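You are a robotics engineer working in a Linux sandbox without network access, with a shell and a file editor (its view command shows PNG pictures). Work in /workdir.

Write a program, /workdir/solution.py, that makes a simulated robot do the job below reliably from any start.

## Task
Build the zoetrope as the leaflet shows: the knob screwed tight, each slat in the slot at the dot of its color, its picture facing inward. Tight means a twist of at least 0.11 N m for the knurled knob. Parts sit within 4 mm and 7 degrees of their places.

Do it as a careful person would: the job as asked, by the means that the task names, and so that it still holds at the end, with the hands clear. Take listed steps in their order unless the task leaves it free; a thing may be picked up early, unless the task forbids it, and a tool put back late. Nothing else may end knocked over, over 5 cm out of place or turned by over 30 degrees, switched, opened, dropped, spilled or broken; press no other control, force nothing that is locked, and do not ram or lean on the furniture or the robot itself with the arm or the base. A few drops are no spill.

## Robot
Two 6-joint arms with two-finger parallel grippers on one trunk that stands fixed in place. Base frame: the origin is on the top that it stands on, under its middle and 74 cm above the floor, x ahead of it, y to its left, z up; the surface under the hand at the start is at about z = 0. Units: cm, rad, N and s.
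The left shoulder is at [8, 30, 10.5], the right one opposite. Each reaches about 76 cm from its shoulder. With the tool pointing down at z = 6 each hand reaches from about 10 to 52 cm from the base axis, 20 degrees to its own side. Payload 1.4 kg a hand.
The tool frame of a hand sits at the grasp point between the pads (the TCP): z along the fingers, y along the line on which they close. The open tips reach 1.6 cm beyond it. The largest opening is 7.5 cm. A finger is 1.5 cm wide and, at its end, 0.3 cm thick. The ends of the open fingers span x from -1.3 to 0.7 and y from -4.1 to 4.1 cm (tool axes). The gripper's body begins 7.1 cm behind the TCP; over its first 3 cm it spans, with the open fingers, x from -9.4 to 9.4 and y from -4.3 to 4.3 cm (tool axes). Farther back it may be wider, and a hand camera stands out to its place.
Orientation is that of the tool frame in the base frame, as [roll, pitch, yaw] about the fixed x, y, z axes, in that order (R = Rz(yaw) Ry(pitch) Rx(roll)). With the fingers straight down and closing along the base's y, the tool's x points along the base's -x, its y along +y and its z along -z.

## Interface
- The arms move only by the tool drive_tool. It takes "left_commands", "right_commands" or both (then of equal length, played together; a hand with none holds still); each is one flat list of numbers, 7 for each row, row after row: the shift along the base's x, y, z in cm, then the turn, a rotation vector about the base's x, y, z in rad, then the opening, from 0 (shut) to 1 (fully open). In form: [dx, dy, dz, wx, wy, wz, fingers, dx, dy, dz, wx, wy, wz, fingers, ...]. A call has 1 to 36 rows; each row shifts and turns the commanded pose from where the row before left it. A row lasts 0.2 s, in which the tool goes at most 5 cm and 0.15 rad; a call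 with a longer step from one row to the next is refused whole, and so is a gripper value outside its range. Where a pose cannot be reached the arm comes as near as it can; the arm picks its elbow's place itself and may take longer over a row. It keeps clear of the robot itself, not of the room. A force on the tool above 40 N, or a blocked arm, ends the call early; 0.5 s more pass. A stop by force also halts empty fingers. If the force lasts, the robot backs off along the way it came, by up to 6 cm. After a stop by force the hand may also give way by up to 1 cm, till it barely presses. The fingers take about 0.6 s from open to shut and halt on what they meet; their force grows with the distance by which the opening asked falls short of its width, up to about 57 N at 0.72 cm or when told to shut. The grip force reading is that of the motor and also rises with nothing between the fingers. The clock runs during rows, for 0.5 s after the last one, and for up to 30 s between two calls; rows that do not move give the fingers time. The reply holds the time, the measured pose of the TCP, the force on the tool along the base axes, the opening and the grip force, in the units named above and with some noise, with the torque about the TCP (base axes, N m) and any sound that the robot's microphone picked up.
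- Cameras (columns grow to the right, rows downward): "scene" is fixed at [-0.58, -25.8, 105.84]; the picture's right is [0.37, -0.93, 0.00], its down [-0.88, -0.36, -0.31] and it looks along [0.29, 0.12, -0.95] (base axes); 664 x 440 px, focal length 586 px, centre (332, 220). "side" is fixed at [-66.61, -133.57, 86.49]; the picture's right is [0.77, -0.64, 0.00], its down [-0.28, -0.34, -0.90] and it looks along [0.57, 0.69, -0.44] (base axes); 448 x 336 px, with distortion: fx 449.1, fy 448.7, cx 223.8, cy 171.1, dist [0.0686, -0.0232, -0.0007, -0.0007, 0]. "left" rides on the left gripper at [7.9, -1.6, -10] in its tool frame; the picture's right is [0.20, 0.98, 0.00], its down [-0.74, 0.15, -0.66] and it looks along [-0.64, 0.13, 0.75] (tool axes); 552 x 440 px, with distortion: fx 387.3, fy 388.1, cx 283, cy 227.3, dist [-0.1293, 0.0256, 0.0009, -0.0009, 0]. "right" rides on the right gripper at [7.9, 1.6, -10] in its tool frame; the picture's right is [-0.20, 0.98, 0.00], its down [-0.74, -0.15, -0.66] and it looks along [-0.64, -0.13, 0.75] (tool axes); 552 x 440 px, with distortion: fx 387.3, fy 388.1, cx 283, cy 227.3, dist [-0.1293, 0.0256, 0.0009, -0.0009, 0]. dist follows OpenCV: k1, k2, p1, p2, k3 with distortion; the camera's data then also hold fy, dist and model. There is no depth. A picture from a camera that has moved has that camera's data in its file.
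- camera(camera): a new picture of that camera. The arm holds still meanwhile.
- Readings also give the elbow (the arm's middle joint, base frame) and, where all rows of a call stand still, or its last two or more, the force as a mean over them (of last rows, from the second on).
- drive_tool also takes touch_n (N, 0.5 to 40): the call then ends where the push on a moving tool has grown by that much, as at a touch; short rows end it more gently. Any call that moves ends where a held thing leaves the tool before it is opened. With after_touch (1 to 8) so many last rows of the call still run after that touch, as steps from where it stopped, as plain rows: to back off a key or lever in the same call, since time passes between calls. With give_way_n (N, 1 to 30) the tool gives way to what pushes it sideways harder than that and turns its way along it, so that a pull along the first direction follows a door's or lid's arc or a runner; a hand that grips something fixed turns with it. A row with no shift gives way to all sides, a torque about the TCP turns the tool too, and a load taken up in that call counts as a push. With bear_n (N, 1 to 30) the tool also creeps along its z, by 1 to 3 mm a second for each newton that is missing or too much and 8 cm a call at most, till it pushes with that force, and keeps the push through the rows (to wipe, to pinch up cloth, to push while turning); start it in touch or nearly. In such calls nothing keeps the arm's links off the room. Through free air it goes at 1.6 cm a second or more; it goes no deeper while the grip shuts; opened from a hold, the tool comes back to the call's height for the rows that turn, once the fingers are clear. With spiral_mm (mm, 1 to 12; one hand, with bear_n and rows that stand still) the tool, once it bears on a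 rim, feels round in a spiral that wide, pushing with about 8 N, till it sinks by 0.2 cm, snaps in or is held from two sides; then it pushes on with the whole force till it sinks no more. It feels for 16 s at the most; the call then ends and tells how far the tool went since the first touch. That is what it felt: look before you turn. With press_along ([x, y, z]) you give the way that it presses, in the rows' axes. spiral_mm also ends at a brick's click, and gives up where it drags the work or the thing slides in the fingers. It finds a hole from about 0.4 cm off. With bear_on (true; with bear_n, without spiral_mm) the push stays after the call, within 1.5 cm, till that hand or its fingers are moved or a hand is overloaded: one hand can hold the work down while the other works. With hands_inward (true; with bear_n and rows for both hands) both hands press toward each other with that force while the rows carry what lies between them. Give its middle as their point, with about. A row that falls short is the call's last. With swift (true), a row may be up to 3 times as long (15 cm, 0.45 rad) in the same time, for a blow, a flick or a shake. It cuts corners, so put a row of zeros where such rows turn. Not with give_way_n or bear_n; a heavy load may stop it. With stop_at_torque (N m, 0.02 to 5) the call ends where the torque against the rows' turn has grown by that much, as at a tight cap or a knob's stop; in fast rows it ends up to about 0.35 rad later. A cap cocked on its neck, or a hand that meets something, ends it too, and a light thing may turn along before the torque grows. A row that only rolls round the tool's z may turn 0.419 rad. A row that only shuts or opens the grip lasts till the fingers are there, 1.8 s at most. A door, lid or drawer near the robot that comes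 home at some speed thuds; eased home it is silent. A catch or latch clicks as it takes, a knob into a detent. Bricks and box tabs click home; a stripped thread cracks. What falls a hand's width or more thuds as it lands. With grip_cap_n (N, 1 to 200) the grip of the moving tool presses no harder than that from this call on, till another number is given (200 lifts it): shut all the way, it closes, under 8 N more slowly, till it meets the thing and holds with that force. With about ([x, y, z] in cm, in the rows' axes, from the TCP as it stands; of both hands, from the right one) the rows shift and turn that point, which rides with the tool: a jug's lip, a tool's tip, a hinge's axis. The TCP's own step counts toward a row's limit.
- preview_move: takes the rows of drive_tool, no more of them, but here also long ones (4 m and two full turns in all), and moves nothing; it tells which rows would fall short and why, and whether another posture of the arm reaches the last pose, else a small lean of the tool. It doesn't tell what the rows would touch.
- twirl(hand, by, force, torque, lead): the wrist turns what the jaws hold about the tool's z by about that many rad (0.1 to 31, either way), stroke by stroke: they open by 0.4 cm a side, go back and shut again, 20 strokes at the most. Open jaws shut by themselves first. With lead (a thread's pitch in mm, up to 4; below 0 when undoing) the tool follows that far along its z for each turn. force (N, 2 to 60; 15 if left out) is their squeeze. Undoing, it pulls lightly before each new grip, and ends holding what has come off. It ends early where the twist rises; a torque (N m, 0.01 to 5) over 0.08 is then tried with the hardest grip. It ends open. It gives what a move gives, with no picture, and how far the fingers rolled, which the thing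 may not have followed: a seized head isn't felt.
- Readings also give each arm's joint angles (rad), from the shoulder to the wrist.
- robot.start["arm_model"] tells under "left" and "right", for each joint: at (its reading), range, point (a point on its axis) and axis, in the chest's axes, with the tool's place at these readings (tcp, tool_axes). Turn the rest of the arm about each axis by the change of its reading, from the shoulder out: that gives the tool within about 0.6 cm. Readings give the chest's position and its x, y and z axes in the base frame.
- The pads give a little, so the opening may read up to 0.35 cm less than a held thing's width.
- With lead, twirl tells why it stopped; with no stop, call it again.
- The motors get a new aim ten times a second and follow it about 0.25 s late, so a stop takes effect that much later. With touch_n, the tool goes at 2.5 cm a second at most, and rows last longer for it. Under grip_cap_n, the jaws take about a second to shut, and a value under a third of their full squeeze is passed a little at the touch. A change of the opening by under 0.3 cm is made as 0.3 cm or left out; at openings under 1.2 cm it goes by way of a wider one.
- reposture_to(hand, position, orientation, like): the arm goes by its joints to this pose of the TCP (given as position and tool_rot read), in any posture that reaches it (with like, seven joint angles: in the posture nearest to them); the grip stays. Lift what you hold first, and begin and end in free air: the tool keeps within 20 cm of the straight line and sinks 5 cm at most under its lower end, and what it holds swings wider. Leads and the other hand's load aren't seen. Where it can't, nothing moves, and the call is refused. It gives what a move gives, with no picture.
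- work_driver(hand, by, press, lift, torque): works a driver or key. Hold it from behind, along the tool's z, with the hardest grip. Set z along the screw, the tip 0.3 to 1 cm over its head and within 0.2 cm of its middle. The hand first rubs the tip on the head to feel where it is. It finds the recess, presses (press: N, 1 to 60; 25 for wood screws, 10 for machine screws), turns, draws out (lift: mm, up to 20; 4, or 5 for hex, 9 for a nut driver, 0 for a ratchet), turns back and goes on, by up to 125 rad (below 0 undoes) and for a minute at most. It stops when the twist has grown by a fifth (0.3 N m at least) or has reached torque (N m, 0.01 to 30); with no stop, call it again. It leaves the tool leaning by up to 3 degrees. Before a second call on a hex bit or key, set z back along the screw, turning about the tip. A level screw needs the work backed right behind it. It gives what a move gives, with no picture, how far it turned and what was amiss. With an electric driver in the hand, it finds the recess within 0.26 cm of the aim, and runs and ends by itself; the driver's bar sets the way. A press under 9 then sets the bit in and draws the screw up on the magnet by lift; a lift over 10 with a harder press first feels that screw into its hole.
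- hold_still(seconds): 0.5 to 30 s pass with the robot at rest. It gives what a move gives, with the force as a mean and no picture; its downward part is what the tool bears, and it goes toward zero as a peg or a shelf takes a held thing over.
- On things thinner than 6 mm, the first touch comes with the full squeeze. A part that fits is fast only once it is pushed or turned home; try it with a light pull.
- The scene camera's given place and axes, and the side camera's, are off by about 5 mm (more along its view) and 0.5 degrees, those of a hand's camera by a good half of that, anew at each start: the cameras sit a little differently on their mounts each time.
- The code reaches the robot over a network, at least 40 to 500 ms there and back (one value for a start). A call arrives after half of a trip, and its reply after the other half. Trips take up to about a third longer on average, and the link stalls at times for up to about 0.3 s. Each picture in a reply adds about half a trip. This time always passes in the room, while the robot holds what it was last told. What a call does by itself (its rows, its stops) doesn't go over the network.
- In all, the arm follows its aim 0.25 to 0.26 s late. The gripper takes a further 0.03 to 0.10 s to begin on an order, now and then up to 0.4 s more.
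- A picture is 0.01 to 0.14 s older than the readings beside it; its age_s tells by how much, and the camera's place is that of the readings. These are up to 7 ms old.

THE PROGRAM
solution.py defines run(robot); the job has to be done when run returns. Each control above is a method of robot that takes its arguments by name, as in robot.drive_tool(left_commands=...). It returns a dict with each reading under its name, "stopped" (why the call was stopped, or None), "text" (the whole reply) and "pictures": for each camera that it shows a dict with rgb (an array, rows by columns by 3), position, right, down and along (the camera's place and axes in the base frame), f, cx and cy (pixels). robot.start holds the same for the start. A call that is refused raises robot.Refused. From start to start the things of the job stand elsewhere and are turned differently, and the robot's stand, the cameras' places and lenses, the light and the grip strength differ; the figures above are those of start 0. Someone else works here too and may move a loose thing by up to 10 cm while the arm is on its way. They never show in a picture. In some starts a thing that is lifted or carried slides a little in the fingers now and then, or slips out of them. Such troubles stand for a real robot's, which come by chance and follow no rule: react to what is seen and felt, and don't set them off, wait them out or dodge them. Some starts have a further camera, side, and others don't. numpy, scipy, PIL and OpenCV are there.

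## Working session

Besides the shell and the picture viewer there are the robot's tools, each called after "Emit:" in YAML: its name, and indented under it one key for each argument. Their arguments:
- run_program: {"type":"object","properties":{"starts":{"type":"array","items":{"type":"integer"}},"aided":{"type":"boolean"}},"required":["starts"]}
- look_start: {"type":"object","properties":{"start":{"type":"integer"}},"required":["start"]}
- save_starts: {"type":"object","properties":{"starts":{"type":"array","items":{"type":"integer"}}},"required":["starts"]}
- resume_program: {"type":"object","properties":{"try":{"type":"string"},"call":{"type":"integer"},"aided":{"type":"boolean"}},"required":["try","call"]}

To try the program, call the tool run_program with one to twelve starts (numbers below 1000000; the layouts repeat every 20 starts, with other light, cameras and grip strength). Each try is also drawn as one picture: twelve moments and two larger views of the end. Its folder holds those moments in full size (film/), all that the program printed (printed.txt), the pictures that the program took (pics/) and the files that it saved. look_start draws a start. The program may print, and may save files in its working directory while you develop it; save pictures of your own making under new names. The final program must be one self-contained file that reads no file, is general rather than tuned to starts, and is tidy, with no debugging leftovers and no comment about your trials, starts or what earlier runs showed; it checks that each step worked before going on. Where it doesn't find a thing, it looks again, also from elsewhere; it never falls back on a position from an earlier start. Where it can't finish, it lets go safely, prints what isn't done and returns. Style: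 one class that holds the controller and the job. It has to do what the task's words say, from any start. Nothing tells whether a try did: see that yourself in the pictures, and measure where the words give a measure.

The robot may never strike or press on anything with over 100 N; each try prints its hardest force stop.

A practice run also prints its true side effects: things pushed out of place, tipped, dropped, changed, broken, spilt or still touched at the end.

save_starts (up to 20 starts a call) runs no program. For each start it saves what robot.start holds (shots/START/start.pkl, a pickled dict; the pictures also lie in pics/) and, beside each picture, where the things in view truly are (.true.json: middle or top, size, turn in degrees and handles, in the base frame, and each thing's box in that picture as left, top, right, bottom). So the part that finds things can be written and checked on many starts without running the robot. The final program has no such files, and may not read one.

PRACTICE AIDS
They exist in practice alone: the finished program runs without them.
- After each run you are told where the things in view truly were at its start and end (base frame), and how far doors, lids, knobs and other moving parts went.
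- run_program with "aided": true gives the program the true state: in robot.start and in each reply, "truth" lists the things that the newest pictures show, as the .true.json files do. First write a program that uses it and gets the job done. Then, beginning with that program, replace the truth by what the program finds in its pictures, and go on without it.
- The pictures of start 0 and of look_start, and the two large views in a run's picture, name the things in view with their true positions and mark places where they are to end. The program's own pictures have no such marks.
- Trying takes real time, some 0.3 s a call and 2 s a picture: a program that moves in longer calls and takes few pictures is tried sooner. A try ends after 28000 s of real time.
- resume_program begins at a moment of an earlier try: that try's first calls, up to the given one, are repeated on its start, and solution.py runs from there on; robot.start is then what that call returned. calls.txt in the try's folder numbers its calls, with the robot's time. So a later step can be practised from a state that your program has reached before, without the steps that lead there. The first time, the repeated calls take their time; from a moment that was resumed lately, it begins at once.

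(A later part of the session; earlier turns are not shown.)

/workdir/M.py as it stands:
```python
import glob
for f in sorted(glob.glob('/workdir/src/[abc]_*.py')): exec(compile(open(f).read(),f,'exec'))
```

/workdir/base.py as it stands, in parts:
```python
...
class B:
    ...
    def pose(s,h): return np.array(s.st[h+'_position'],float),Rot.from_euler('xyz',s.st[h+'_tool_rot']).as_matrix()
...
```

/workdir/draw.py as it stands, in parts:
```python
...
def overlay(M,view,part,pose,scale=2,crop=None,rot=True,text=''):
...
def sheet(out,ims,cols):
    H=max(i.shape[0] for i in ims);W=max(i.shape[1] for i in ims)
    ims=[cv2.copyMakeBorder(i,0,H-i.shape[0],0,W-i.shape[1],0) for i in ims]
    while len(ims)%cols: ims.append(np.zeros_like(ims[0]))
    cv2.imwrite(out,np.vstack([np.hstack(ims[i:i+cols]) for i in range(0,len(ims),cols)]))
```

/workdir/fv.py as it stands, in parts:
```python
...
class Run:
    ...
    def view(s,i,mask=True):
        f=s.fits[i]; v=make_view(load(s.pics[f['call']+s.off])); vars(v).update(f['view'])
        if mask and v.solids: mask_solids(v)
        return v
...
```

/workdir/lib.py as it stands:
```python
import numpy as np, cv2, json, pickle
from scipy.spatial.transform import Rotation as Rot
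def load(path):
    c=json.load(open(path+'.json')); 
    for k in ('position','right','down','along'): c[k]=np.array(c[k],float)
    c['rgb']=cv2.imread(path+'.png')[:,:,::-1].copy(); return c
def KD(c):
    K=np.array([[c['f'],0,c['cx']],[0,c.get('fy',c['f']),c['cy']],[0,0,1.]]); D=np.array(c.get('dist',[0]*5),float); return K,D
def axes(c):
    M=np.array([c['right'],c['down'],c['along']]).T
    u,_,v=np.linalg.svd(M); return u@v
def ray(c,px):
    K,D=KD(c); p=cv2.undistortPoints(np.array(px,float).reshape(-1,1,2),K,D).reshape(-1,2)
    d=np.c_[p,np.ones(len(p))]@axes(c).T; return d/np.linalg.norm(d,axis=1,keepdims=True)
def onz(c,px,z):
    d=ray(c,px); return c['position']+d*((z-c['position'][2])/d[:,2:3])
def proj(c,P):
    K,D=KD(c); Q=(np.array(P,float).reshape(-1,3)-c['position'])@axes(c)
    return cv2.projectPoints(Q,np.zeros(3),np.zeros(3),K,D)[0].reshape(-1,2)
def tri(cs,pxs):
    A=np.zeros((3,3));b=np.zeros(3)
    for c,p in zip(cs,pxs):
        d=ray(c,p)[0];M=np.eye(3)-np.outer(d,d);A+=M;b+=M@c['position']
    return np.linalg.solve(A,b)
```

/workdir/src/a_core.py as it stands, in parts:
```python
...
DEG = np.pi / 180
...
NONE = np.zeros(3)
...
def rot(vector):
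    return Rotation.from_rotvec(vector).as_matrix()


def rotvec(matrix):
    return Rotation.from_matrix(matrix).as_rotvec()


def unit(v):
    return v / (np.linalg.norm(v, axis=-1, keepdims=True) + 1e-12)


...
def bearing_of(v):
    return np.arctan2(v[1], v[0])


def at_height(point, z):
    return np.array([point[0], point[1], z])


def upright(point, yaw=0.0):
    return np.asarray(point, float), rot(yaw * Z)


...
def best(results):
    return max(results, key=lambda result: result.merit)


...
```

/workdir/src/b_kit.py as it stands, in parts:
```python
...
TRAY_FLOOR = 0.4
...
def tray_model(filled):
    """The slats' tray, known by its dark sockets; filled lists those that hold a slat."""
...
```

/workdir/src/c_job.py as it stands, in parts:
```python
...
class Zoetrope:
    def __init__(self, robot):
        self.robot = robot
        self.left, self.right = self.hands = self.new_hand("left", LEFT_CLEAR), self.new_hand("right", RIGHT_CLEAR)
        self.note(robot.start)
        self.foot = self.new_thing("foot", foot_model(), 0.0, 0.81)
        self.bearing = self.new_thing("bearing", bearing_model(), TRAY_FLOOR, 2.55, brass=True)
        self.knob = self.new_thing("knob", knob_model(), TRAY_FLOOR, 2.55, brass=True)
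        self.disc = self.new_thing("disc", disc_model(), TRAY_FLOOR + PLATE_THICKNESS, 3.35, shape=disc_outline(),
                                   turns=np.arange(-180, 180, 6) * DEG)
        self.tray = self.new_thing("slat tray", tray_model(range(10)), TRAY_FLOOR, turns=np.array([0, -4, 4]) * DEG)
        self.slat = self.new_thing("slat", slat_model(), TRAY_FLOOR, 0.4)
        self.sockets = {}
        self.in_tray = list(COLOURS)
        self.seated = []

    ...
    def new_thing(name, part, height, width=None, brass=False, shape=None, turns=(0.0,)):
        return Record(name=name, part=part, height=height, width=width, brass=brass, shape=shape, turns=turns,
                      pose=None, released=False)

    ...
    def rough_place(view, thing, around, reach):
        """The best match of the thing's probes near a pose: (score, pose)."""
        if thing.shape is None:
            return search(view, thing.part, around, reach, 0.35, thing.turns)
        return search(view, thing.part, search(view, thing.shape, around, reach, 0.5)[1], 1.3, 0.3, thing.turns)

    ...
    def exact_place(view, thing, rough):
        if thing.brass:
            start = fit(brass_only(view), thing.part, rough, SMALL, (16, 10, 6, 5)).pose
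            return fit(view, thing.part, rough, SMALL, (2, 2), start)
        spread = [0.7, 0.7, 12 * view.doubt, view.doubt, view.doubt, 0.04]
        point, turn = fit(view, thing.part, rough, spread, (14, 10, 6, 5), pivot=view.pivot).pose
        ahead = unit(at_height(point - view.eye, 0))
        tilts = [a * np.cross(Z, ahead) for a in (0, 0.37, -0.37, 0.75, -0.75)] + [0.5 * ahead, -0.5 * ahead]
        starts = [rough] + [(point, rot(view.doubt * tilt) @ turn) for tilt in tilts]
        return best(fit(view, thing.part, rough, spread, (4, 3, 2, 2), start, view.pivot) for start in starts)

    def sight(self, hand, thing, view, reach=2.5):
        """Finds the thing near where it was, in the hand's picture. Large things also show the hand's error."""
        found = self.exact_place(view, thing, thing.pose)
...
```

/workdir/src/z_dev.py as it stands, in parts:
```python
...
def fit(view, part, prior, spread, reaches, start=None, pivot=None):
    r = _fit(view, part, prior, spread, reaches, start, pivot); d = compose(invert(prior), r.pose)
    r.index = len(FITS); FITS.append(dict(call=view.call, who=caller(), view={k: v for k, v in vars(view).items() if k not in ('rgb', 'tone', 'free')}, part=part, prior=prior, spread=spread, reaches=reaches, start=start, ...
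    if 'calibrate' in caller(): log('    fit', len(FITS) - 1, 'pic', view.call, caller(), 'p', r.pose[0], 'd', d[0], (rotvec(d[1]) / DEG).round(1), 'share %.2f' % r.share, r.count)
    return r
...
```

```bash
cd /workdir && sed -n 360,700p src/c_job.py
```

```text
        turn = self.downward(place[0])
        turn = swing(turn @ axes[:, 2], Z) @ turn
        return at_height(place[0], height) - turn @ point, turn

    def place_foot(self):
        """Sets the foot where both hands can work on it."""
        hand, foot = self.right, self.foot
        goal = upright([WORK_X, min(self.tray.pose[0][1] - TRAY_HALF_WIDTH - 9, -7), 0])
        self.find(hand, foot)
        if apart(foot.pose, goal) < 1.5:
            return
        self.pick(foot, 6.0)
        hand.load.put_back = lambda: self.move(hand, (at_height(self.tool(hand)[0], point[2] - 0.2), turn), step=0.4)
        point, turn = self.tool(hand)
        self.go(hand, (point + 1.8 * Z, turn), step=0.6)
        self.go(hand, (at_height(goal[0], point[2] + 1.3), turn), step=1.2)
        hand.load.put_back()
        foot.pose = upright(at_height(self.tool(hand)[0], 0))
        self.release(hand)
        self.find(hand, foot)
        if apart(foot.pose, goal) > 2.5:
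            raise Mishap("the foot is not at the work place")

    def lower(self, seat):
        """Lowers the held part to its seat, feeling round for the hole where it is held up."""
        hand = self.right
        for _ in range(3):
            drop = self.held(hand)[0][2] - seat + 0.9
            touched = self.move(hand, shifted(self.tool(hand), -drop * Z), step=0.5, touch_n=8)
            self.check_hold(hand)
            self.look(hand)
            above = self.held(hand)[0][2] - seat
            if not touched or above < -0.45:
                break
            if above < 0.3:
                return
            self.drive(hand, [np.zeros(6)] * 2, bear_n=8, spiral_mm=6)
        raise Mishap(f"the {hand.load.thing.name} doesn't go onto the spindle")

    def sits(self, thing, axis, seat):
        """Whether the picture shows the part on the spindle, at the height of its seat."""
        hand = self.right
        self.travel(hand, self.viewpoint(hand, axis))
        view = self.look(hand)
        rough = upright(at_height(axis.pose[0], seat))
        if not thing.brass:
            rough = self.rough_place(view, thing, rough, 1.0)[1]
        found = self.exact_place(view, thing, rough)
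        if found.share < 0.6 or apart(found.pose, rough) > 1 or abs(found.pose[0][2] - seat) > 0.4:
            return False
        thing.pose, thing.height = upright(at_height(found.pose[0], seat), bearing_of(found.pose[1][:, 0])), seat
        return True

    def mount(self, thing, grip_height, axis, seat):
        """Puts a part onto the spindle; axis is the thing that shows where the spindle is."""
        hand = self.right
        if thing.released and self.sits(thing, axis, seat):
            return
        self.find(hand, axis)
        self.home_in(hand, axis, lambda: self.over(axis, SPINDLE_TIP + 3), 0.3)
        underside = PLATE_THICKNESS if thing is self.disc else 0
        self.pick(thing, grip_height)
        self.rise(hand, CARRY_HEIGHT)
        self.look(hand)
        away = unit(at_height(thing.pose[0] - axis.pose[0], 0))
        if apart(thing.pose, axis.pose) > 22:
            self.travel(hand, self.carrying(shifted(axis.pose, 18 * away), self.held(hand)[0][2]), CARRY_HEIGHT)
        self.travel(hand, self.carrying(axis.pose, SPINDLE_TIP + underside + 1.8), hand.clear + 1)
        for _ in range(5):
            if thing.brass:
                self.watch(hand, axis)
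            else:
                self.look(hand)
            goal = self.carrying(axis.pose, SPINDLE_TIP + underside + 0.4)
            if apart(goal, self.tool(hand)) < 0.1 and abs(goal[0][2] - self.tool(hand)[0][2]) < 0.3:
                break
            self.go(hand, goal)
        self.lower(seat)
        self.release(hand)
        thing.released = True
        if not self.sits(thing, axis, seat):
            raise Mishap(f"the {thing.name} is not seen on the spindle")

    def mount_bearing(self):
        self.find(self.right, self.disc)
        self.mount(self.bearing, TRAY_FLOOR + 1.9, self.foot, COLLAR_TOP)
        self.foot.part = joined(self.foot.part, model(solids=[post(1.3, COLLAR_TOP, COLLAR_TOP + BEARING_HEIGHT)]))

    def mount_disc(self):
        self.mount(self.disc, TRAY_FLOOR + 2.6, self.foot, MOUNTED_PLATE)

    def mount_knob(self):
        self.mount(self.knob, TRAY_FLOOR + 1.9, self.disc, THREAD_START)
        self.disc.part = disc_model(with_knob=True)

    def tighten_knob(self):
        hand, disc = self.right, self.disc
        self.find(hand, disc)
        for turns in range(12):
            self.home_in(hand, disc, lambda: self.over(disc, max(THREAD_START - 0.16 * turns, KNOB_SEAT) + 1.9), 0.15, touch_n=12)
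            reply = self.note(self.robot.twirl(hand=hand.name, by=10, force=15, torque=KNOB_TORQUE, lead=1.0))
            self.fingers(hand, 4.8)
            if "twist" in (reply["stopped"] or ""):
                self.rise(hand, hand.clear)
                if self.sits(self.knob, disc, KNOB_SEAT):
                    return
                break
        raise Mishap("the knob is not tight on its seat")

    def azimuth(self, colour):
        return wrap(bearing_of(self.disc.pose[1][:, 0]) + SLOT_ANGLE[colour])

    def turn_by_hub(self):
        """Turns the bare disc till the first slot faces the left arm."""
        hand, disc = self.right, self.disc
        for _ in range(5):
            hand.opening = 5.5 / 7.5
            self.find(hand, disc)
            needed = wrap(WORK_AZIMUTH - self.azimuth(LEAFLET_ORDER[0]))
            if abs(needed) < 6 * DEG:
                self.park(hand)
                return
            angle = np.clip(needed, -100 * DEG, 100 * DEG)
            turn = rot((35 * DEG - angle / 2) * Z) @ self.downward(disc.pose[0])
            self.home_in(hand, disc, lambda: (at_height(disc.pose[0], hand.clear - 1), turn), 0.4)
            self.home_in(hand, disc, lambda: (at_height(disc.pose[0], MOUNTED_PLATE + 2.9), turn), 0.15, touch_n=12)
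            self.grasp(hand, disc, grip_cap_n=20)
            self.go(hand, (self.tool(hand)[0], rot(angle * Z) @ turn))
            disc.pose = disc.pose[0], rot(angle * Z) @ disc.pose[1]
            self.release(hand)
        raise Mishap("the disc doesn't turn")

    # ------------------------------------------------------------ slats

    def colour_scores(self, view):
        """How well each colour fits the slat in each of the tray's sockets."""
        tray = self.tray
        sockets = [compose(tray.pose, upright(spot)) for spot in TRAY_SOCKETS]
        grey = np.median(pixels(view.tone, project(view, probes_in_sight(view, tray.part, tray.pose)[:, 1])), axis=0)
        fingers, scores = view.solids, []
        for socket in sockets:
            view.solids = fingers + [moved(standing_slat(), other).solids[0] for other in sockets if other is not socket]
            scores.append(colour_match(view, socket, grey, np.linspace(-7, 7, 21) * DEG))
        return np.array(scores)

    def sort_slats(self):
        """Tells which colour stands in which socket of the tray.

        How the tray seems to shift between the two views also shows the hand's error about the vertical.
        """
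        hand, tray = self.left, self.tray
        self.find(hand, tray)
        scores, seen = 0, []
        for aside in (6, -7):
            self.travel(hand, self.viewpoint(hand, tray, aside))
            scores = scores + self.colour_scores(self.watch(hand, tray))
            seen.append((self.tool(hand)[0], tray.pose[0]))
        self.sockets = {list(COLOURS)[colour]: k for k, colour in enumerate(linear_sum_assignment(-scores)[1])}
        walked, drift = np.subtract(seen[1], seen[0])
        turn = rot(np.clip(wrap(bearing_of(walked) - bearing_of(walked - drift)), -0.12, 0.12) * Z)
        hand.known_errors = [(where, (turn @ error[0], error[1]), doubt) for where, error, doubt in hand.known_errors]
        tray.pose = seen[1][0] + turn @ (tray.pose[0] - seen[1][0]), turn @ tray.pose[1]
        self.watch(hand, tray)
        self.park(hand)
        return scores

    def socket(self, colour):
        return compose(self.tray.pose, upright(TRAY_SOCKETS[self.sockets[colour]]))

    def slot(self, colour):
        return compose(self.disc.pose, slot_pose(colour))

    def update_models(self):
        self.tray.part = tray_model([self.sockets[colour] for colour in self.in_tray])
        self.disc.part = disc_model(self.seated, True)

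    def reach_slat(self, holder, socket, gap):
        """Sets the open fingers round the top of the slat that stands in the socket."""
        hand = self.left
        hand.opening = gap / 7.5

        def stance(above):
            return shifted(compose(socket(), SLAT_GRIP), above * Z)

        self.travel(hand, stance(4.3))
        if not self.sight(hand, holder, self.look(hand)):
            self.find(hand, holder)
            self.travel(hand, stance(4.3))
            self.watch(hand, holder)
        if apart(self.tool(hand), stance(0)) > 0.5:
            self.home_in(hand, holder, lambda: stance(4.3), 0.3)
        self.home_in(hand, holder, lambda: stance(0), 0.15, touch_n=12)

    def take_slat(self, colour):
        hand = self.left
        self.reach_slat(self.tray, lambda: self.socket(colour), 3.6)

        def put_back():
            self.insert_slat(self.tray, lambda: self.socket(colour), 0)
            self.in_tray.append(colour)
            self.update_models()

        point, axes = compose(invert(self.tool(hand)), self.socket(colour))
        between_pads = point * [1, 0, 1], swing(axes[:, 0], np.sign(axes[1, 0]) * Y) @ axes
        self.take(hand, self.slat, self.socket(colour), put_back)
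        hand.load.first_grip = hand.load.grip = between_pads
        self.in_tray.remove(colour)
        self.update_models()
        self.go(hand, shifted(self.tool(hand), 2.2 * Z), step=0.6)

    def insert_slat(self, holder, socket, outside):
        """Stands the held slat in a socket, coming from so far outside it."""
        hand = self.left

        def stance(out, above):
            return compose(compose(socket(), upright([out, 0, SOCKET_HEIGHT + above])), invert(hand.load.grip))

        self.travel(hand, stance(outside, 2.2), SLAT_CLEAR)
        self.watch(hand, holder)
        self.home_in(hand, holder, lambda: stance(0.6 * outside, 1.2), 0.5)
        for _ in range(5):
            self.home_in(hand, holder, lambda: stance(0, 0.6), 0.08)
            self.move(hand, shifted(self.tool(hand), -(SOCKET_HEIGHT + 1.3) * Z), step=0.4, touch_n=8)
            self.check_hold(hand)
            self.watch(hand, holder)
            if abs(self.held(hand)[0][2] - holder.height) < 0.4 and apart(self.held(hand), socket()) < 0.4:
                return
            self.rise(hand, stance(0, 0.6)[0][2])
        raise Mishap(f"the slat doesn't go into the {holder.name}")

    def drag(self, angle):
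        """Turns the disc by the seated slat that the left hand holds."""
        hand, disc = self.left, self.disc
        axis = upright(disc.pose[0])
        local = compose(invert(axis), shifted(self.tool(hand), 0.15 * Z))
        count = 1 + int(abs(angle) / (5 * DEG))
        disc.pose = disc.pose[0], rot(angle * Z) @ disc.pose[1]
        self.go(hand, *[compose(upright(axis[0], angle * (k + 1) / count), local) for k in range(count)])

    def way_round(self, colour):
        """The turn that brings a slot to the work place, in a direction in which slats keep coming to hand."""
        short = wrap(WORK_AZIMUTH - self.azimuth(colour))
        for angle in (short, short - np.sign(short) * 2 * np.pi):
            if all(self.within_reach(share * angle) for share in np.linspace(0, 1, 30)):
                return angle
        return short

    def within_reach(self, turn=0.0):
        return [c for c in self.seated if DRAG_RANGE[0] - 3 * DEG < wrap(self.azimuth(c) + turn) < DRAG_RANGE[1] + 5 * DEG]

    def drag_towards(self, colour, by):
        hand = self.left
        now = self.azimuth(by)
        self.drag(np.clip(now + self.way_round(colour), *DRAG_RANGE) - now)
        self.release(hand)
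        self.watch(hand, self.disc)

    def bring_round(self, colour):
        """Turns the disc, by the seated slats, till this colour's slot is at the work place."""
        for _ in range(8):
            if abs(wrap(WORK_AZIMUTH - self.azimuth(colour))) < 12 * DEG:
                return
            if not self.within_reach():
                break
            handle = (min if self.way_round(colour) > 0 else max)(self.within_reach(), key=self.azimuth)
            self.reach_slat(self.disc, lambda: self.slot(handle), 2.8)
            self.grasp(self.left, self.slat)
            self.drag_towards(colour, handle)
        raise Mishap("the disc doesn't turn")

    def mount_slat(self, colour):
        hand = self.left
        if colour in self.seated:
            return
        if not hand.load:
            if colour not in self.in_tray:
                raise Mishap(f"the {colour} slat is lost")
            self.bring_round(colour)
            self.take_slat(colour)
        self.insert_slat(self.disc, lambda: self.slot(colour), 2.5)
        hand.load = None
        self.seated.append(colour)
        self.update_models()
        following = [c for c in LEAFLET_ORDER if c not in self.seated]
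        if following:
            self.drag_towards(following[0], colour)
        else:
            self.release(hand)

    # ------------------------------------------------------------ the whole job

    def steps(self):
        return [("calibrating the cameras", self.prepare), ("sorting the slats", self.sort_slats),
                ("placing the foot", self.place_foot), ("mounting the bearing", self.mount_bearing),
                ("mounting the disc", self.mount_disc), ("mounting the knob", self.mount_knob),
                ("tightening the knob", self.tighten_knob), ("turning the disc", self.turn_by_hub),
                *[(f"mounting the {c} slat", lambda c=c: self.mount_slat(c)) for c in LEAFLET_ORDER]]

    def free_hands(self):
        """Puts back what the hands hold and takes them up and out of the work."""
        for hand in self.hands:
            if hand.load:
                hand.load.put_back()
            self.release(hand)

    def attempt(self, name, step):
        try:
            step()
            return True
        except (Mishap, self.robot.Refused) as trouble:
            print(f"{name}: {trouble}")
            return False

    def complete(self, name, step):
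        for _ in range(ATTEMPTS):
            if self.attempt(name, step):
                return True
            self.attempt("freeing the hands", self.free_hands)
        return False

    def run(self):
        left_over = self.steps()
        while left_over and self.complete(*left_over[0]):
            left_over.pop(0)
        for hand in self.hands:
            self.attempt("clearing away", lambda: self.park(hand))
        print("Not done: " + ", ".join(name for name, _ in left_over) if left_over else "The zoetrope is built.")


def run(robot):
    Zoetrope(robot).run()
```

```bash
cd /workdir && cat src/z_dev.py build.sh lg.sh fv.py; ls; ls runs 2>/dev/null | tail -30
```

```text
# ======== dev harness
import pickle, sys, traceback, time
np.set_printoptions(precision=2, suppress=True, linewidth=200)
LOG = open('log.txt', 'w'); FITS = []; EVENTS = []; S = Record(step='', found=[], call=0, t=0, truth={}, truths=[], shots=[])
def log(*a): print(f'[{S.call} t{S.t:.0f}]', *a, file=LOG, flush=True)
def caller(n=2):
    f = sys._getframe(n); out = []
    while f and len(out) < 4:
        if f.f_code.co_name not in ('<lambda>', 'drive', 'move', 'go', 'run', 'method', 'exact_place', '<genexpr>'): out.append(f.f_code.co_name)
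        f = f.f_back
    return '<'.join(out[:3])
class Spy:
    def __init__(s, robot): s.r = robot; s.start = robot.start; s.Refused = robot.Refused; s.tr(robot.start)
    def tr(s, r):
        t = r.get('truth')
        if t:
            S.truth.update({x['name']: x for x in t}); S.truths.append((S.call, t))
    def __getattr__(s, n):
        def method(**kw):
            r = getattr(s.r, n)(**kw); S.call += 1; S.t = r.get('t', S.t); s.tr(r)
            if n == 'camera': S.shots.append(S.call)
            if 't' in r:
                h = kw.get('hand') or ('left' if 'left_commands' in kw else 'right')
                rows = np.array(kw.get(h + '_commands', [0] * 7)).reshape(-1, 7)
                extra = [l for l in r['text'].split('\n') if not l.startswith(('t:', 'left_', 'right_', 'chest', 'left joints allow', 'right joints allow', 'truth'))]
                log(n if n != 'drive_tool' else '', h[0], caller(), len(rows), 'd', rows[:, :3].sum(0), 'p', r[h + '_position'], 'F', r[h + '_wrist_force'], 'o', r[h + '_opening'],
                    {k: v for k, v in kw.items() if 'commands' not in k} or '', extra or '', r['stopped'] or '')
            return r
        return method
_fit = fit; _make_view = make_view
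def make_view(picture):
    v = _make_view(picture); v.call = S.call; return v
def fit(view, part, prior, spread, reaches, start=None, pivot=None):
    r = _fit(view, part, prior, spread, reaches, start, pivot); d = compose(invert(prior), r.pose)
    r.index = len(FITS); FITS.append(dict(call=view.call, who=caller(), view={k: v for k, v in vars(view).items() if k not in ('rgb', 'tone', 'free')}, part=part, prior=prior, spread=spread, reaches=reaches, start=start, pivot=pivot, result=r))
    if 'calibrate' in caller(): log('    fit', len(FITS) - 1, 'pic', view.call, caller(), 'p', r.pose[0], 'd', d[0], (rotvec(d[1]) / DEG).round(1), 'share %.2f' % r.share, r.count)
    return r
class Dev(Zoetrope):
    def exact_place(self, view, thing, rough):
        r = Zoetrope.exact_place(view, thing, rough); d = compose(invert(rough), r.pose)
        S.last = r; S.found.append(r)
        if 0: log('    fit', r.index, 'pic', view.call, thing.name, 'p', r.pose[0], 'd', d[0], (rotvec(d[1]) / DEG).round(1), 'share %.2f' % r.share, r.count, 'merit %.0f' % r.merit)
        return r
    def sort_slats(self):
        sc = super().sort_slats(); want = ['teal','pink','yellow','purple','red','white','green','brown','blue','orange']
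        ok = [self.sockets[c] for c in want] == list(range(10)); log('SORT', ok, '\n', sc[:, [list(COLOURS).index(c) for c in want]])
        if not ok: print('SORT WRONG'); self.sockets = dict(zip(want, range(10)))
    def follow_load(self, hand, view):
        r = super().follow_load(hand, view); d = compose(invert(hand.load.first_grip), hand.load.grip)
        EVENTS.append(dict(kind='load', call=view.call, index=r.index, name=hand.load.thing.name, step=S.step, tool=self.tool(hand), first=hand.load.first_grip, grip=hand.load.grip))
        log('  load', r.index, 'pic', view.call, hand.load.thing.name, 'p', self.held(hand)[0], 'd', d[0], (rotvec(d[1]) / DEG).round(1), 'share %.2f' % r.share, r.count)
    def sits(self, thing, axis, seat):
        ok = super().sits(thing, axis, seat); r = S.last; log('  sits', thing.name, ok, r.pose[0], 'seat', seat, 'share %.2f' % r.share); return ok
    def attempt(self, name, step):
        def f():
            try: step()
            except (Mishap, self.robot.Refused) as e: log('MISHAP', name, e); raise
        return super().attempt(name, f)
    def sight(self, hand, thing, view, *a, **k):
        m = len(S.found); ok = super().sight(hand, thing, view, *a, **k)
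        r = max(S.found[m:], key=lambda r: r.share)
        EVENTS.append(dict(kind='sight', call=view.call, index=r.index, name=thing.name, ok=ok, step=S.step, tool=self.tool(hand), pose=thing.pose, error=hand.error, hand=hand.name, who=caller()))
        log('  sight', r.index, thing.name, ok, '%.2f' % r.share, r.count, thing.pose[0], 'yaw %.1f' % (bearing_of(thing.pose[1][:, 0]) / DEG), 'err', (rotvec(hand.error[0]) / DEG).round(1), '%.2f' % hand.error[1], 'tool', self.tool(hand)[0], 'dbt %.3f' % view.doubt, 'RE' * (len(S.found) > m + 1)); return ok
    def steps(self):
        def wrapped(name, step):
            def f():
                S.step = name; log('=====', name); step(); LOG.flush()
            return f
        return [(n, wrapped(n, s)) for n, s in super().steps()][:UPTO]
#EXTRA
def run(robot):
    job = None
    try:
        job = Dev(Spy(robot)); job.run()
    except Exception:
        log(traceback.format_exc()); print('EXC', traceback.format_exc().splitlines()[-1])
    keep = {e['index'] for e in EVENTS}
    for i, f in enumerate(FITS):
        if i not in keep and 'calibrate' not in f['who'] and 'sits' not in f['who']: FITS[i] = None
    pickle.dump(dict(fits=FITS, events=EVENTS, truths=S.truths, shots=S.shots), open('fits.pkl', 'wb'))
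#!/bin/bash
# build.sh [upto] [extra.py]   |  build.sh final
cd /workdir
cat src/a_core.py src/b_kit.py src/c_job.py > solution.py
if [ "$1" != final ]; then
  echo "UPTO = ${1:-99}" >> solution.py
  if [ -n "$2" ]; then sed -e "/^#EXTRA/r $2" src/z_dev.py >> solution.py; else cat src/z_dev.py >> solution.py; fi
fi
python3 -c "import ast;ast.parse(open('/workdir/solution.py').read())"
#!/bin/bash
# lg.sh RUN from [to]
sed -n "/===== .*$2/,/===== .*${3:-NEVER}/p" runs/$1*/log.txt | sed 's/\["stopped in row \([0-9]*\) (\w* hand): the force on the tool changed.*/TOUCH \1/' | cut -c1-${W:-210}
"""fv.py RUN fit,fit,.. [scale] [cols] [crop]"""
import sys,glob,pickle,os
import M
from M import *
from lib import load
from draw import overlay,sheet
np.set_printoptions(precision=2,suppress=True,linewidth=200)
def rundir(r): return r if os.path.isdir(str(r)) else sorted(glob.glob(f'/workdir/runs/{r}*'))[0]
class Run:
    def __init__(s,r):
        s.d=rundir(r); D=pickle.load(open(s.d+'/fits.pkl','rb')); s.fits=D['fits']; s.truths=D['truths']; s.D=D
        fs=sorted((f[:-4] for f in glob.glob(s.d+'/pics/*.png') if not os.path.basename(f).startswith('000_')),key=lambda f:int(os.path.basename(f).split('_')[0]))
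        calls=D.get('shots') or [int(l.split()[0]) for l in open(s.d+'/calls.txt') if 'camera' in l]; s.pics=dict(zip(calls[::-1],fs[::-1]))
        s.off=D.get('offset',0)
    def view(s,i,mask=True):
        f=s.fits[i]; v=make_view(load(s.pics[f['call']+s.off])); vars(v).update(f['view'])
        if mask and v.solids: mask_solids(v)
        return v
    def truth(s,call):
        T={}
        for c,t in s.truths:
            if c<=call: T.update({x['name']:x for x in t})
        return T
if __name__=='__main__':
    R=Run(sys.argv[1]); sc=float(sys.argv[3]) if len(sys.argv)>3 else 1.5; cols=int(sys.argv[4]) if len(sys.argv)>4 else 2
    crop=tuple(map(int,sys.argv[5].split('x'))) if len(sys.argv)>5 else None
    sheet('v/a.png',[overlay(M,R.view(int(i)),R.fits[int(i)]['part'],R.fits[int(i)]['result'].pose,sc,crop,text=f'fit {i}') for i in sys.argv[2].split(',')],cols)
M.py
base.py
build.sh
data.py
draw.py
fv.py
geo.py
kin.py
lg.sh
lib.py
model0.py
mont.py
pic.py
pics
runs
shots
solution.py
src
start0
t_brass.py
t_coarse.py
t_dims.py
t_disc.py
t_fing.py
t_fing2.py
t_foot.py
t_foot2.py
t_hole.py
t_reach.py
t_reach2.py
v
vis.py
x_a.py
x_reach.py
x_truthsort.py
006_start0
007_start1
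007_start2
007_start3
007_start4
007_start5
007_start6
008_start0
009_start0
010_start0
010_start1
010_start2
010_start4
011_start1
011_start2
011_start4
012_start1
012_start4
013_start1
013_start4
013_start6
014_start6
015_start108
015_start129
015_start150
015_start171
015_start20
015_start43
015_start65
015_start87
```

```bash
cd /workdir && W=220 ./lg.sh 015_start171 sorting | head -40; python3 fv.py 015_start171 18 1.6 1
```

```text
[4 t7] ===== sorting the slats
[7 t14]  l travel<confirm<find 22 d [  3.89 -26.85  -1.57] p [33.8, 19.19, 17.38] F [-0.5, -0.2, 0.6] o 7.49   
[8 t14]   sight 18 slat tray False 0.53 71 [33.06  8.15  0.4 ] yaw -4.0 err [0. 0. 0.] 0.00 tool [33.78 19.11 17.43] dbt 0.060 RE
[9 t18]  l travel<confirm<find 20 d [ 4.53 42.69 -0.03] p [36.56, 46.09, 17.76] F [-2.8, -1.2, -1.4] o 7.49  ['left hand out of reach, approached as far as the arm can: row 13 (row 13: joint 4, 6 at its end (1 is at the 
[9 t18] MISHAP sorting the slats the left hand was stopped: out of reach
[9 t18] ===== sorting the slats
[10 t20]  l travel<confirm<find 11 d [ 1.75 15.71 -0.36] p [36.75, 47.51, 18.05] F [-1.5, -1.0, -0.8] o 7.49  ['left hand out of reach, approached as far as the arm can: row 4 (row 4: joint 4, 6 at its end (1 is at the s
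[10 t20] MISHAP sorting the slats the left hand was stopped: out of reach
[10 t20] ===== sorting the slats
[11 t21]  l travel<confirm<find 8 d [ 1.56 14.29 -0.65] p [36.96, 47.9, 18.06] F [-0.3, -1.1, -0.6] o 7.49  ['left hand out of reach, approached as far as the arm can: row 2 (row 2: joint 4, 6 at its end (1 is at the sho
[11 t21] MISHAP sorting the slats the left hand was stopped: out of reach
[11 t21] ===== sorting the slats
[12 t23]  l travel<confirm<find 8 d [ 1.35 13.9  -0.66] p [37.03, 48.15, 18.07] F [-2.4, -1.1, -1.3] o 7.49  ['left hand out of reach, approached as far as the arm can: row 2 (row 2: joint 4, 6 at its end (1 is at the sh
[12 t23] MISHAP sorting the slats the left hand was stopped: out of reach
[12 t23] ===== sorting the slats
[13 t24]  l travel<confirm<find 8 d [ 1.28 13.65 -0.67] p [37.13, 48.37, 18.11] F [-1.6, -1.6, -1.4] o 7.49  ['left hand out of reach, approached as far as the arm can: row 2 (row 2: joint 4, 6 at its end (1 is at the sh
[13 t24] MISHAP sorting the slats the left hand was stopped: out of reach
[14 t25]  l travel<park<f 22 d [-7.12 -2.37  0.89] p [37.13, 48.41, 18.24] F [-1.0, -1.1, -0.7] o 7.49  ['left hand out of reach, approached as far as the arm can: row 1 (row 1: joint 4, 6 at its end (1 is at the shoulde
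[14 t25] MISHAP clearing away the left hand was stopped: out of reach
[15 t26]  r travel<park<f 1 d [ 0.05  0.04 -0.01] p [30.01, -46.07, 19.0] F [1.4, -0.4, 0.8] o 7.49   
```

View /workdir/v/a.png

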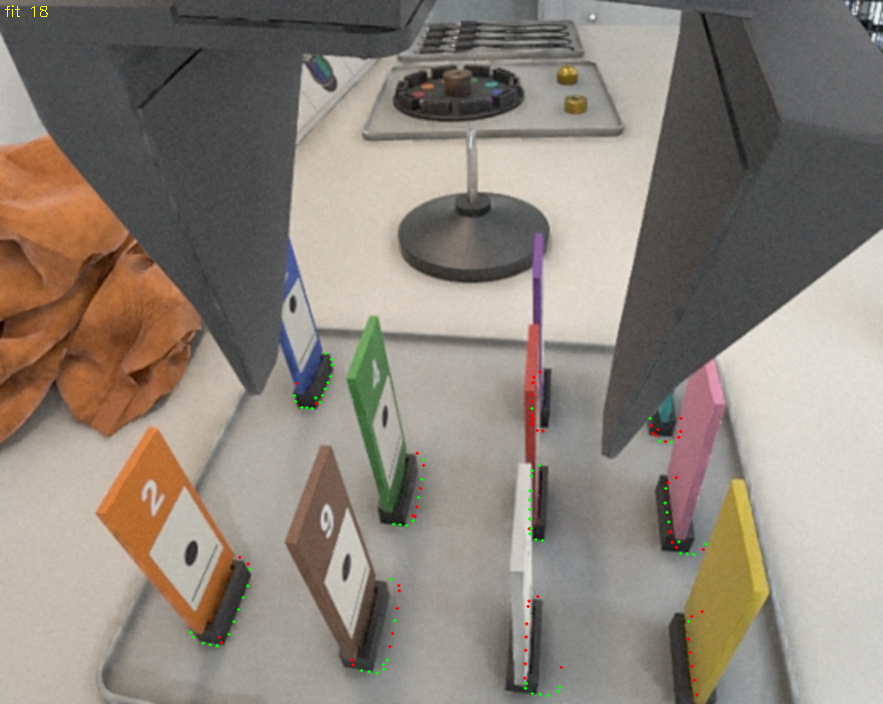

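```bash
cd /workdir && cat M.py && cat > t_tray.py <<'EOF'
import sys,time
from fv import *
rng=np.random.default_rng(0)
turns=np.arange(-12,13,3)*DEG
tray=Zoetrope.new_thing("slat tray", tray_model(range(10)), TRAY_FLOOR, turns=turns)
for s in (20,43,65,87,108,129,150,171):
    R=Run(f'015_start{s}')
    e=[e for e in R.D['events'] if e['kind']=='sight'][0]
    f=R.fits[e['index']]; v=R.view(e['index']); v.doubt=0.06
    out=[]
    for k in range(5):
        p=upright(at_height(f['prior'][0]+np.r_[rng.uniform(-2,2,2),0],0.4), rng.uniform(-3,3)*DEG)
        t=time.time(); sc,ro=Zoetrope.rough_place(v,tray,p,3.5); r=Zoetrope.exact_place(v,tray,ro)
        out.append('%.2f %.0f>%.1f %.2f/%d'%(sc,bearing_of(ro[1][:,0])/DEG,bearing_of(r.pose[1][:,0])/DEG,r.share,r.count))
    print(s,' | '.join(out),'%.1fs'%(time.time()-t))
EOF
python3 t_tray.py
```

```text
import glob
for f in sorted(glob.glob('/workdir/src/[abc]_*.py')): exec(compile(open(f).read(),f,'exec'))
20 0.68 0>-0.1 0.94/108 | 0.57 -1>-0.1 0.94/108 | 0.75 0>-0.1 0.94/108 | 0.78 0>-0.1 0.94/108 | 0.72 -2>-0.1 0.94/108 0.1s
43 0.76 0>0.7 0.95/129 | 0.77 0>0.7 0.95/129 | 0.77 1>0.7 0.95/129 | 0.80 -0>0.7 0.95/129 | 0.79 1>0.7 0.95/129 0.1s
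65 0.79 1>-0.0 0.92/107 | 0.77 2>-0.0 0.92/107 | 0.79 -0>-0.0 0.92/107 | 0.78 -1>-0.0 0.92/107 | 0.80 -1>-0.0 0.92/107 0.1s
87 0.79 7>7.8 0.92/124 | 0.81 8>7.8 0.92/124 | 0.78 9>7.8 0.91/123 | 0.79 9>7.8 0.92/124 | 0.77 6>7.8 0.93/125 0.1s
108 0.68 1>1.0 0.94/132 | 0.69 1>1.0 0.94/132 | 0.71 2>1.0 0.94/132 | 0.67 -0>1.0 0.94/132 | 0.72 -0>1.0 0.94/132 0.1s
129 0.80 -3>-3.8 0.90/103 | 0.81 -4>-3.8 0.90/103 | 0.80 -4>-3.8 0.90/103 | 0.79 -5>-3.8 0.90/103 | 0.80 -5>-3.8 0.90/103 0.1s
150 0.76 6>4.7 0.95/121 | 0.75 6>4.7 0.95/121 | 0.77 5>4.7 0.95/121 | 0.81 4>4.7 0.95/121 | 0.81 5>4.7 0.95/122 0.1s
171 0.59 -0>-1.6 0.94/101 | 0.62 -2>-2.8 0.66/84 | 0.59 -3>-2.7 0.60/76 | 0.59 -0>-1.6 0.94/101 | 0.60 -3>-2.2 0.54/63 0.1s
```

```bash
cd /workdir && cat > t_tray2.py <<'EOF'
import sys,time
from fv import *
rng=np.random.default_rng(0)
turns=np.arange(-9,10,3)*DEG
tray=Zoetrope.new_thing("slat tray", tray_model(range(10)), TRAY_FLOOR, turns=turns)
R=Run(f'015_start171')
e=[e for e in R.D['events'] if e['kind']=='sight'][0]
f=R.fits[e['index']]; v=R.view(e['index']); v.doubt=0.06
ims=[]
for k in range(6):
    p=upright(at_height(f['prior'][0]+np.r_[rng.uniform(-2,2,2),0],0.4), rng.uniform(-3,3)*DEG)
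    sc,ro=Zoetrope.rough_place(v,tray,p,3.5); r=Zoetrope.exact_place(v,tray,ro)
    print(sc,ro[0],r.pose[0],rotvec(r.pose[1])/DEG,r.share,r.merit)
    if k==0: ims.append(overlay(M,v,tray.part,ro,1.2))
    if k==0:
        for reaches in [(14,),(14,10),(14,10,6),(14,10,6,5),(20,20,14,14,10,10,6,5)]:
            q=fit(v,tray.part,ro,[0.7,0.7,0.72,0.06,0.06,0.04],reaches,pivot=v.pivot); print('   ',reaches,q.pose[0],rotvec(q.pose[1])/DEG,q.share)
    if k==1: ims.append(overlay(M,v,tray.part,r.pose,1.2))
sheet('v/a.png',ims,2)
EOF
python3 t_tray2.py
```

```text
0.5846908270799142 [32.21 11.43  0.4 ] [32.59 10.5  -0.03] [-0.19  5.73 -1.56] 0.9439252336448598 80.95075670123529
    (14,) [32.42 10.72  0.14] [-1.1   4.36 -2.32] 0.3412698412698413
    (14, 10) [32.58 10.51 -0.  ] [-0.23  5.7  -1.54] 0.8691588785046729
    (14, 10, 6) [32.59 10.5  -0.  ] [-0.24  5.7  -1.53] 0.9065420560747663
    (14, 10, 6, 5) [32.59 10.5  -0.  ] [-0.24  5.7  -1.53] 0.9345794392523364
    (20, 20, 14, 14, 10, 10, 6, 5) [32.59 10.5  -0.  ] [-0.25  5.7  -1.53] 0.9252336448598131
0.559470105202987 [31.83 11.15  0.4 ] [32.59 10.5  -0.03] [-0.18  5.73 -1.55] 0.9439252336448598 79.50294874423345
0.5765573738949205 [32.09 11.52  0.4 ] [32.59 10.5  -0.03] [-0.2   5.73 -1.56] 0.9439252336448598 80.22027909786559
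0.5753065654696272 [32.   11.51  0.4 ] [32.59 10.5  -0.03] [-0.2   5.72 -1.56] 0.9345794392523364 79.15603728339657
0.626458260168577 [32.04 11.53  0.4 ] [32.06 11.53  0.5 ] [ 1.46  0.25 -1.03] 0.49606299212598426 30.15771020899462
0.5912138837080743 [32.11 11.35  0.4 ] [32.59 10.5  -0.03] [-0.2   5.73 -1.56] 0.9439252336448598 80.70042280559483
```

```bash
cd /workdir && python3 - <<'EOF'
import re
p='src/c_job.py'; s=open(p).read()
old=s[s.index("        spread = [0.7, 0.7, 12 * view.doubt"):s.index("    def sight(self")]
new='''        spread = [0.7, 0.7, 12 * view.doubt, view.doubt, view.doubt, 0.04]
        ahead = unit(at_height(rough[0] - view.eye, 0))
        tilts = view.doubt * np.array([NONE, ahead, -ahead, np.cross(Z, ahead), np.cross(ahead, Z)])
        point, turn = best(fit(view, thing.part, rough, spread, (14, 12, 10, 6, 5), (rough[0], rot(tilt) @ rough[1]), view.pivot)
                           for tilt in tilts).pose
        starts = [rough] + [(point, rot(tilt) @ turn) for tilt in (*0.4 * tilts, *0.8 * tilts[3:])]
        return best(fit(view, thing.part, rough, spread, (4, 3, 2, 2), start, view.pivot) for start in starts)

'''
s=s.replace(old,new)
s=s.replace("turns=np.array([0, -4, 4]) * DEG","turns=np.arange(-9, 10, 4.5) * DEG")
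open(p,'w').write(s)
EOF
sed -i 's/turns=np.arange(-12,13,3)\*DEG/turns=np.arange(-9,10,4.5)*DEG/; s/range(5)/range(8)/' t_tray.py; sed -i "s/out.append(.*/out.append('%.2f>%.2f'%(sc,r.share))/" t_tray.py; python3 t_tray.py
```

```text
20 0.72>0.94 | 0.58>0.94 | 0.75>0.94 | 0.73>0.94 | 0.71>0.94 | 0.59>0.94 | 0.64>0.94 | 0.57>0.94 0.1s
43 0.77>0.95 | 0.79>0.95 | 0.74>0.95 | 0.76>0.95 | 0.73>0.95 | 0.78>0.95 | 0.78>0.95 | 0.80>0.95 0.1s
65 0.68>0.92 | 0.74>0.92 | 0.80>0.92 | 0.72>0.92 | 0.71>0.92 | 0.74>0.92 | 0.75>0.91 | 0.68>0.92 0.1s
87 0.76>0.93 | 0.80>0.92 | 0.77>0.93 | 0.75>0.93 | 0.73>0.93 | 0.76>0.93 | 0.78>0.93 | 0.80>0.92 0.1s
108 0.67>0.94 | 0.73>0.94 | 0.72>0.94 | 0.72>0.94 | 0.65>0.94 | 0.70>0.94 | 0.72>0.94 | 0.68>0.94 0.1s
129 0.73>0.90 | 0.76>0.90 | 0.79>0.90 | 0.77>0.90 | 0.76>0.90 | 0.80>0.90 | 0.80>0.90 | 0.75>0.90 0.1s
150 0.75>0.94 | 0.75>0.95 | 0.75>0.93 | 0.79>0.95 | 0.73>0.95 | 0.80>0.95 | 0.76>0.95 | 0.73>0.94 0.1s
171 0.63>0.94 | 0.59>0.93 | 0.54>0.94 | 0.61>0.94 | 0.62>0.93 | 0.61>0.94 | 0.54>0.93 | 0.56>0.94 0.1s
```

```bash
cd /workdir && cat > t_col.py <<'EOF'
from fv import *
want = ['teal','pink','yellow','purple','red','white','green','brown','blue','orange']
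def views():
    for s in (20,43,65,87,108,129,150):
        R=Run(f'015_start{s}')
        es=[e for e in R.D['events'] if e['kind']=='sight' and e['ok']]
        for e in es[:3]:
            f=R.fits[e['index']]; v=R.view(e['index'])
            yield s,v,f['result'].pose
if __name__=='__main__':
    L=list(views()); ims=[]
    import cv2
    for s,v,p in L[1:3]+L[4:6]:
        ims.append(overlay(M,v,tray_model(range(10)),p,1.0,text=str(s)))
    sheet('v/a.png',ims,2)
EOF
python3 t_col.py; cat draw.py
```

```text
import cv2,numpy as np
def overlay(M,view,part,pose,scale=2,crop=None,rot=True,text=''):
    im=cv2.resize((np.clip(view.rgb/255,0,1)**.75*255).astype(np.uint8)[:,:,::-1],None,fx=scale,fy=scale,interpolation=cv2.INTER_CUBIC)
    pairs=list(zip(part,pose)) if isinstance(part,list) else [(part,pose)]
    allsp=[]
    for part,pose in pairs:
        e,sp,n=M.edges_in_sight(view,part,pose)
        if not len(e): continue
        off,st=M.edge_offsets(view,sp,n,e[:,3],2); allsp.append(sp)
        for s,o,t in zip(sp,off,st):
            cv2.circle(im,tuple(np.round(((s+.5)*scale-.5)*8).astype(int)),8,(0,255,0) if t>0 and abs(o)<1.2 else (0,0,255),-1,cv2.LINE_AA,3)
    if crop and allsp:
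        sp=np.vstack(allsp); c=(sp.min(0)+sp.max(0))/2*scale; w,h=crop
        x0=int(np.clip(c[0]-w/2,0,im.shape[1]-w)); y0=int(np.clip(c[1]-h/2,0,im.shape[0]-h)); im=im[y0:y0+h,x0:x0+w]
    if rot: im=im[::-1,::-1]
    im=im.copy(); cv2.putText(im,text,(4,16),0,.5,(0,255,255),1); return im
def sheet(out,ims,cols):
    H=max(i.shape[0] for i in ims);W=max(i.shape[1] for i in ims)
    ims=[cv2.copyMakeBorder(i,0,H-i.shape[0],0,W-i.shape[1],0) for i in ims]
    while len(ims)%cols: ims.append(np.zeros_like(ims[0]))
    cv2.imwrite(out,np.vstack([np.hstack(ims[i:i+cols]) for i in range(0,len(ims),cols)]))
```

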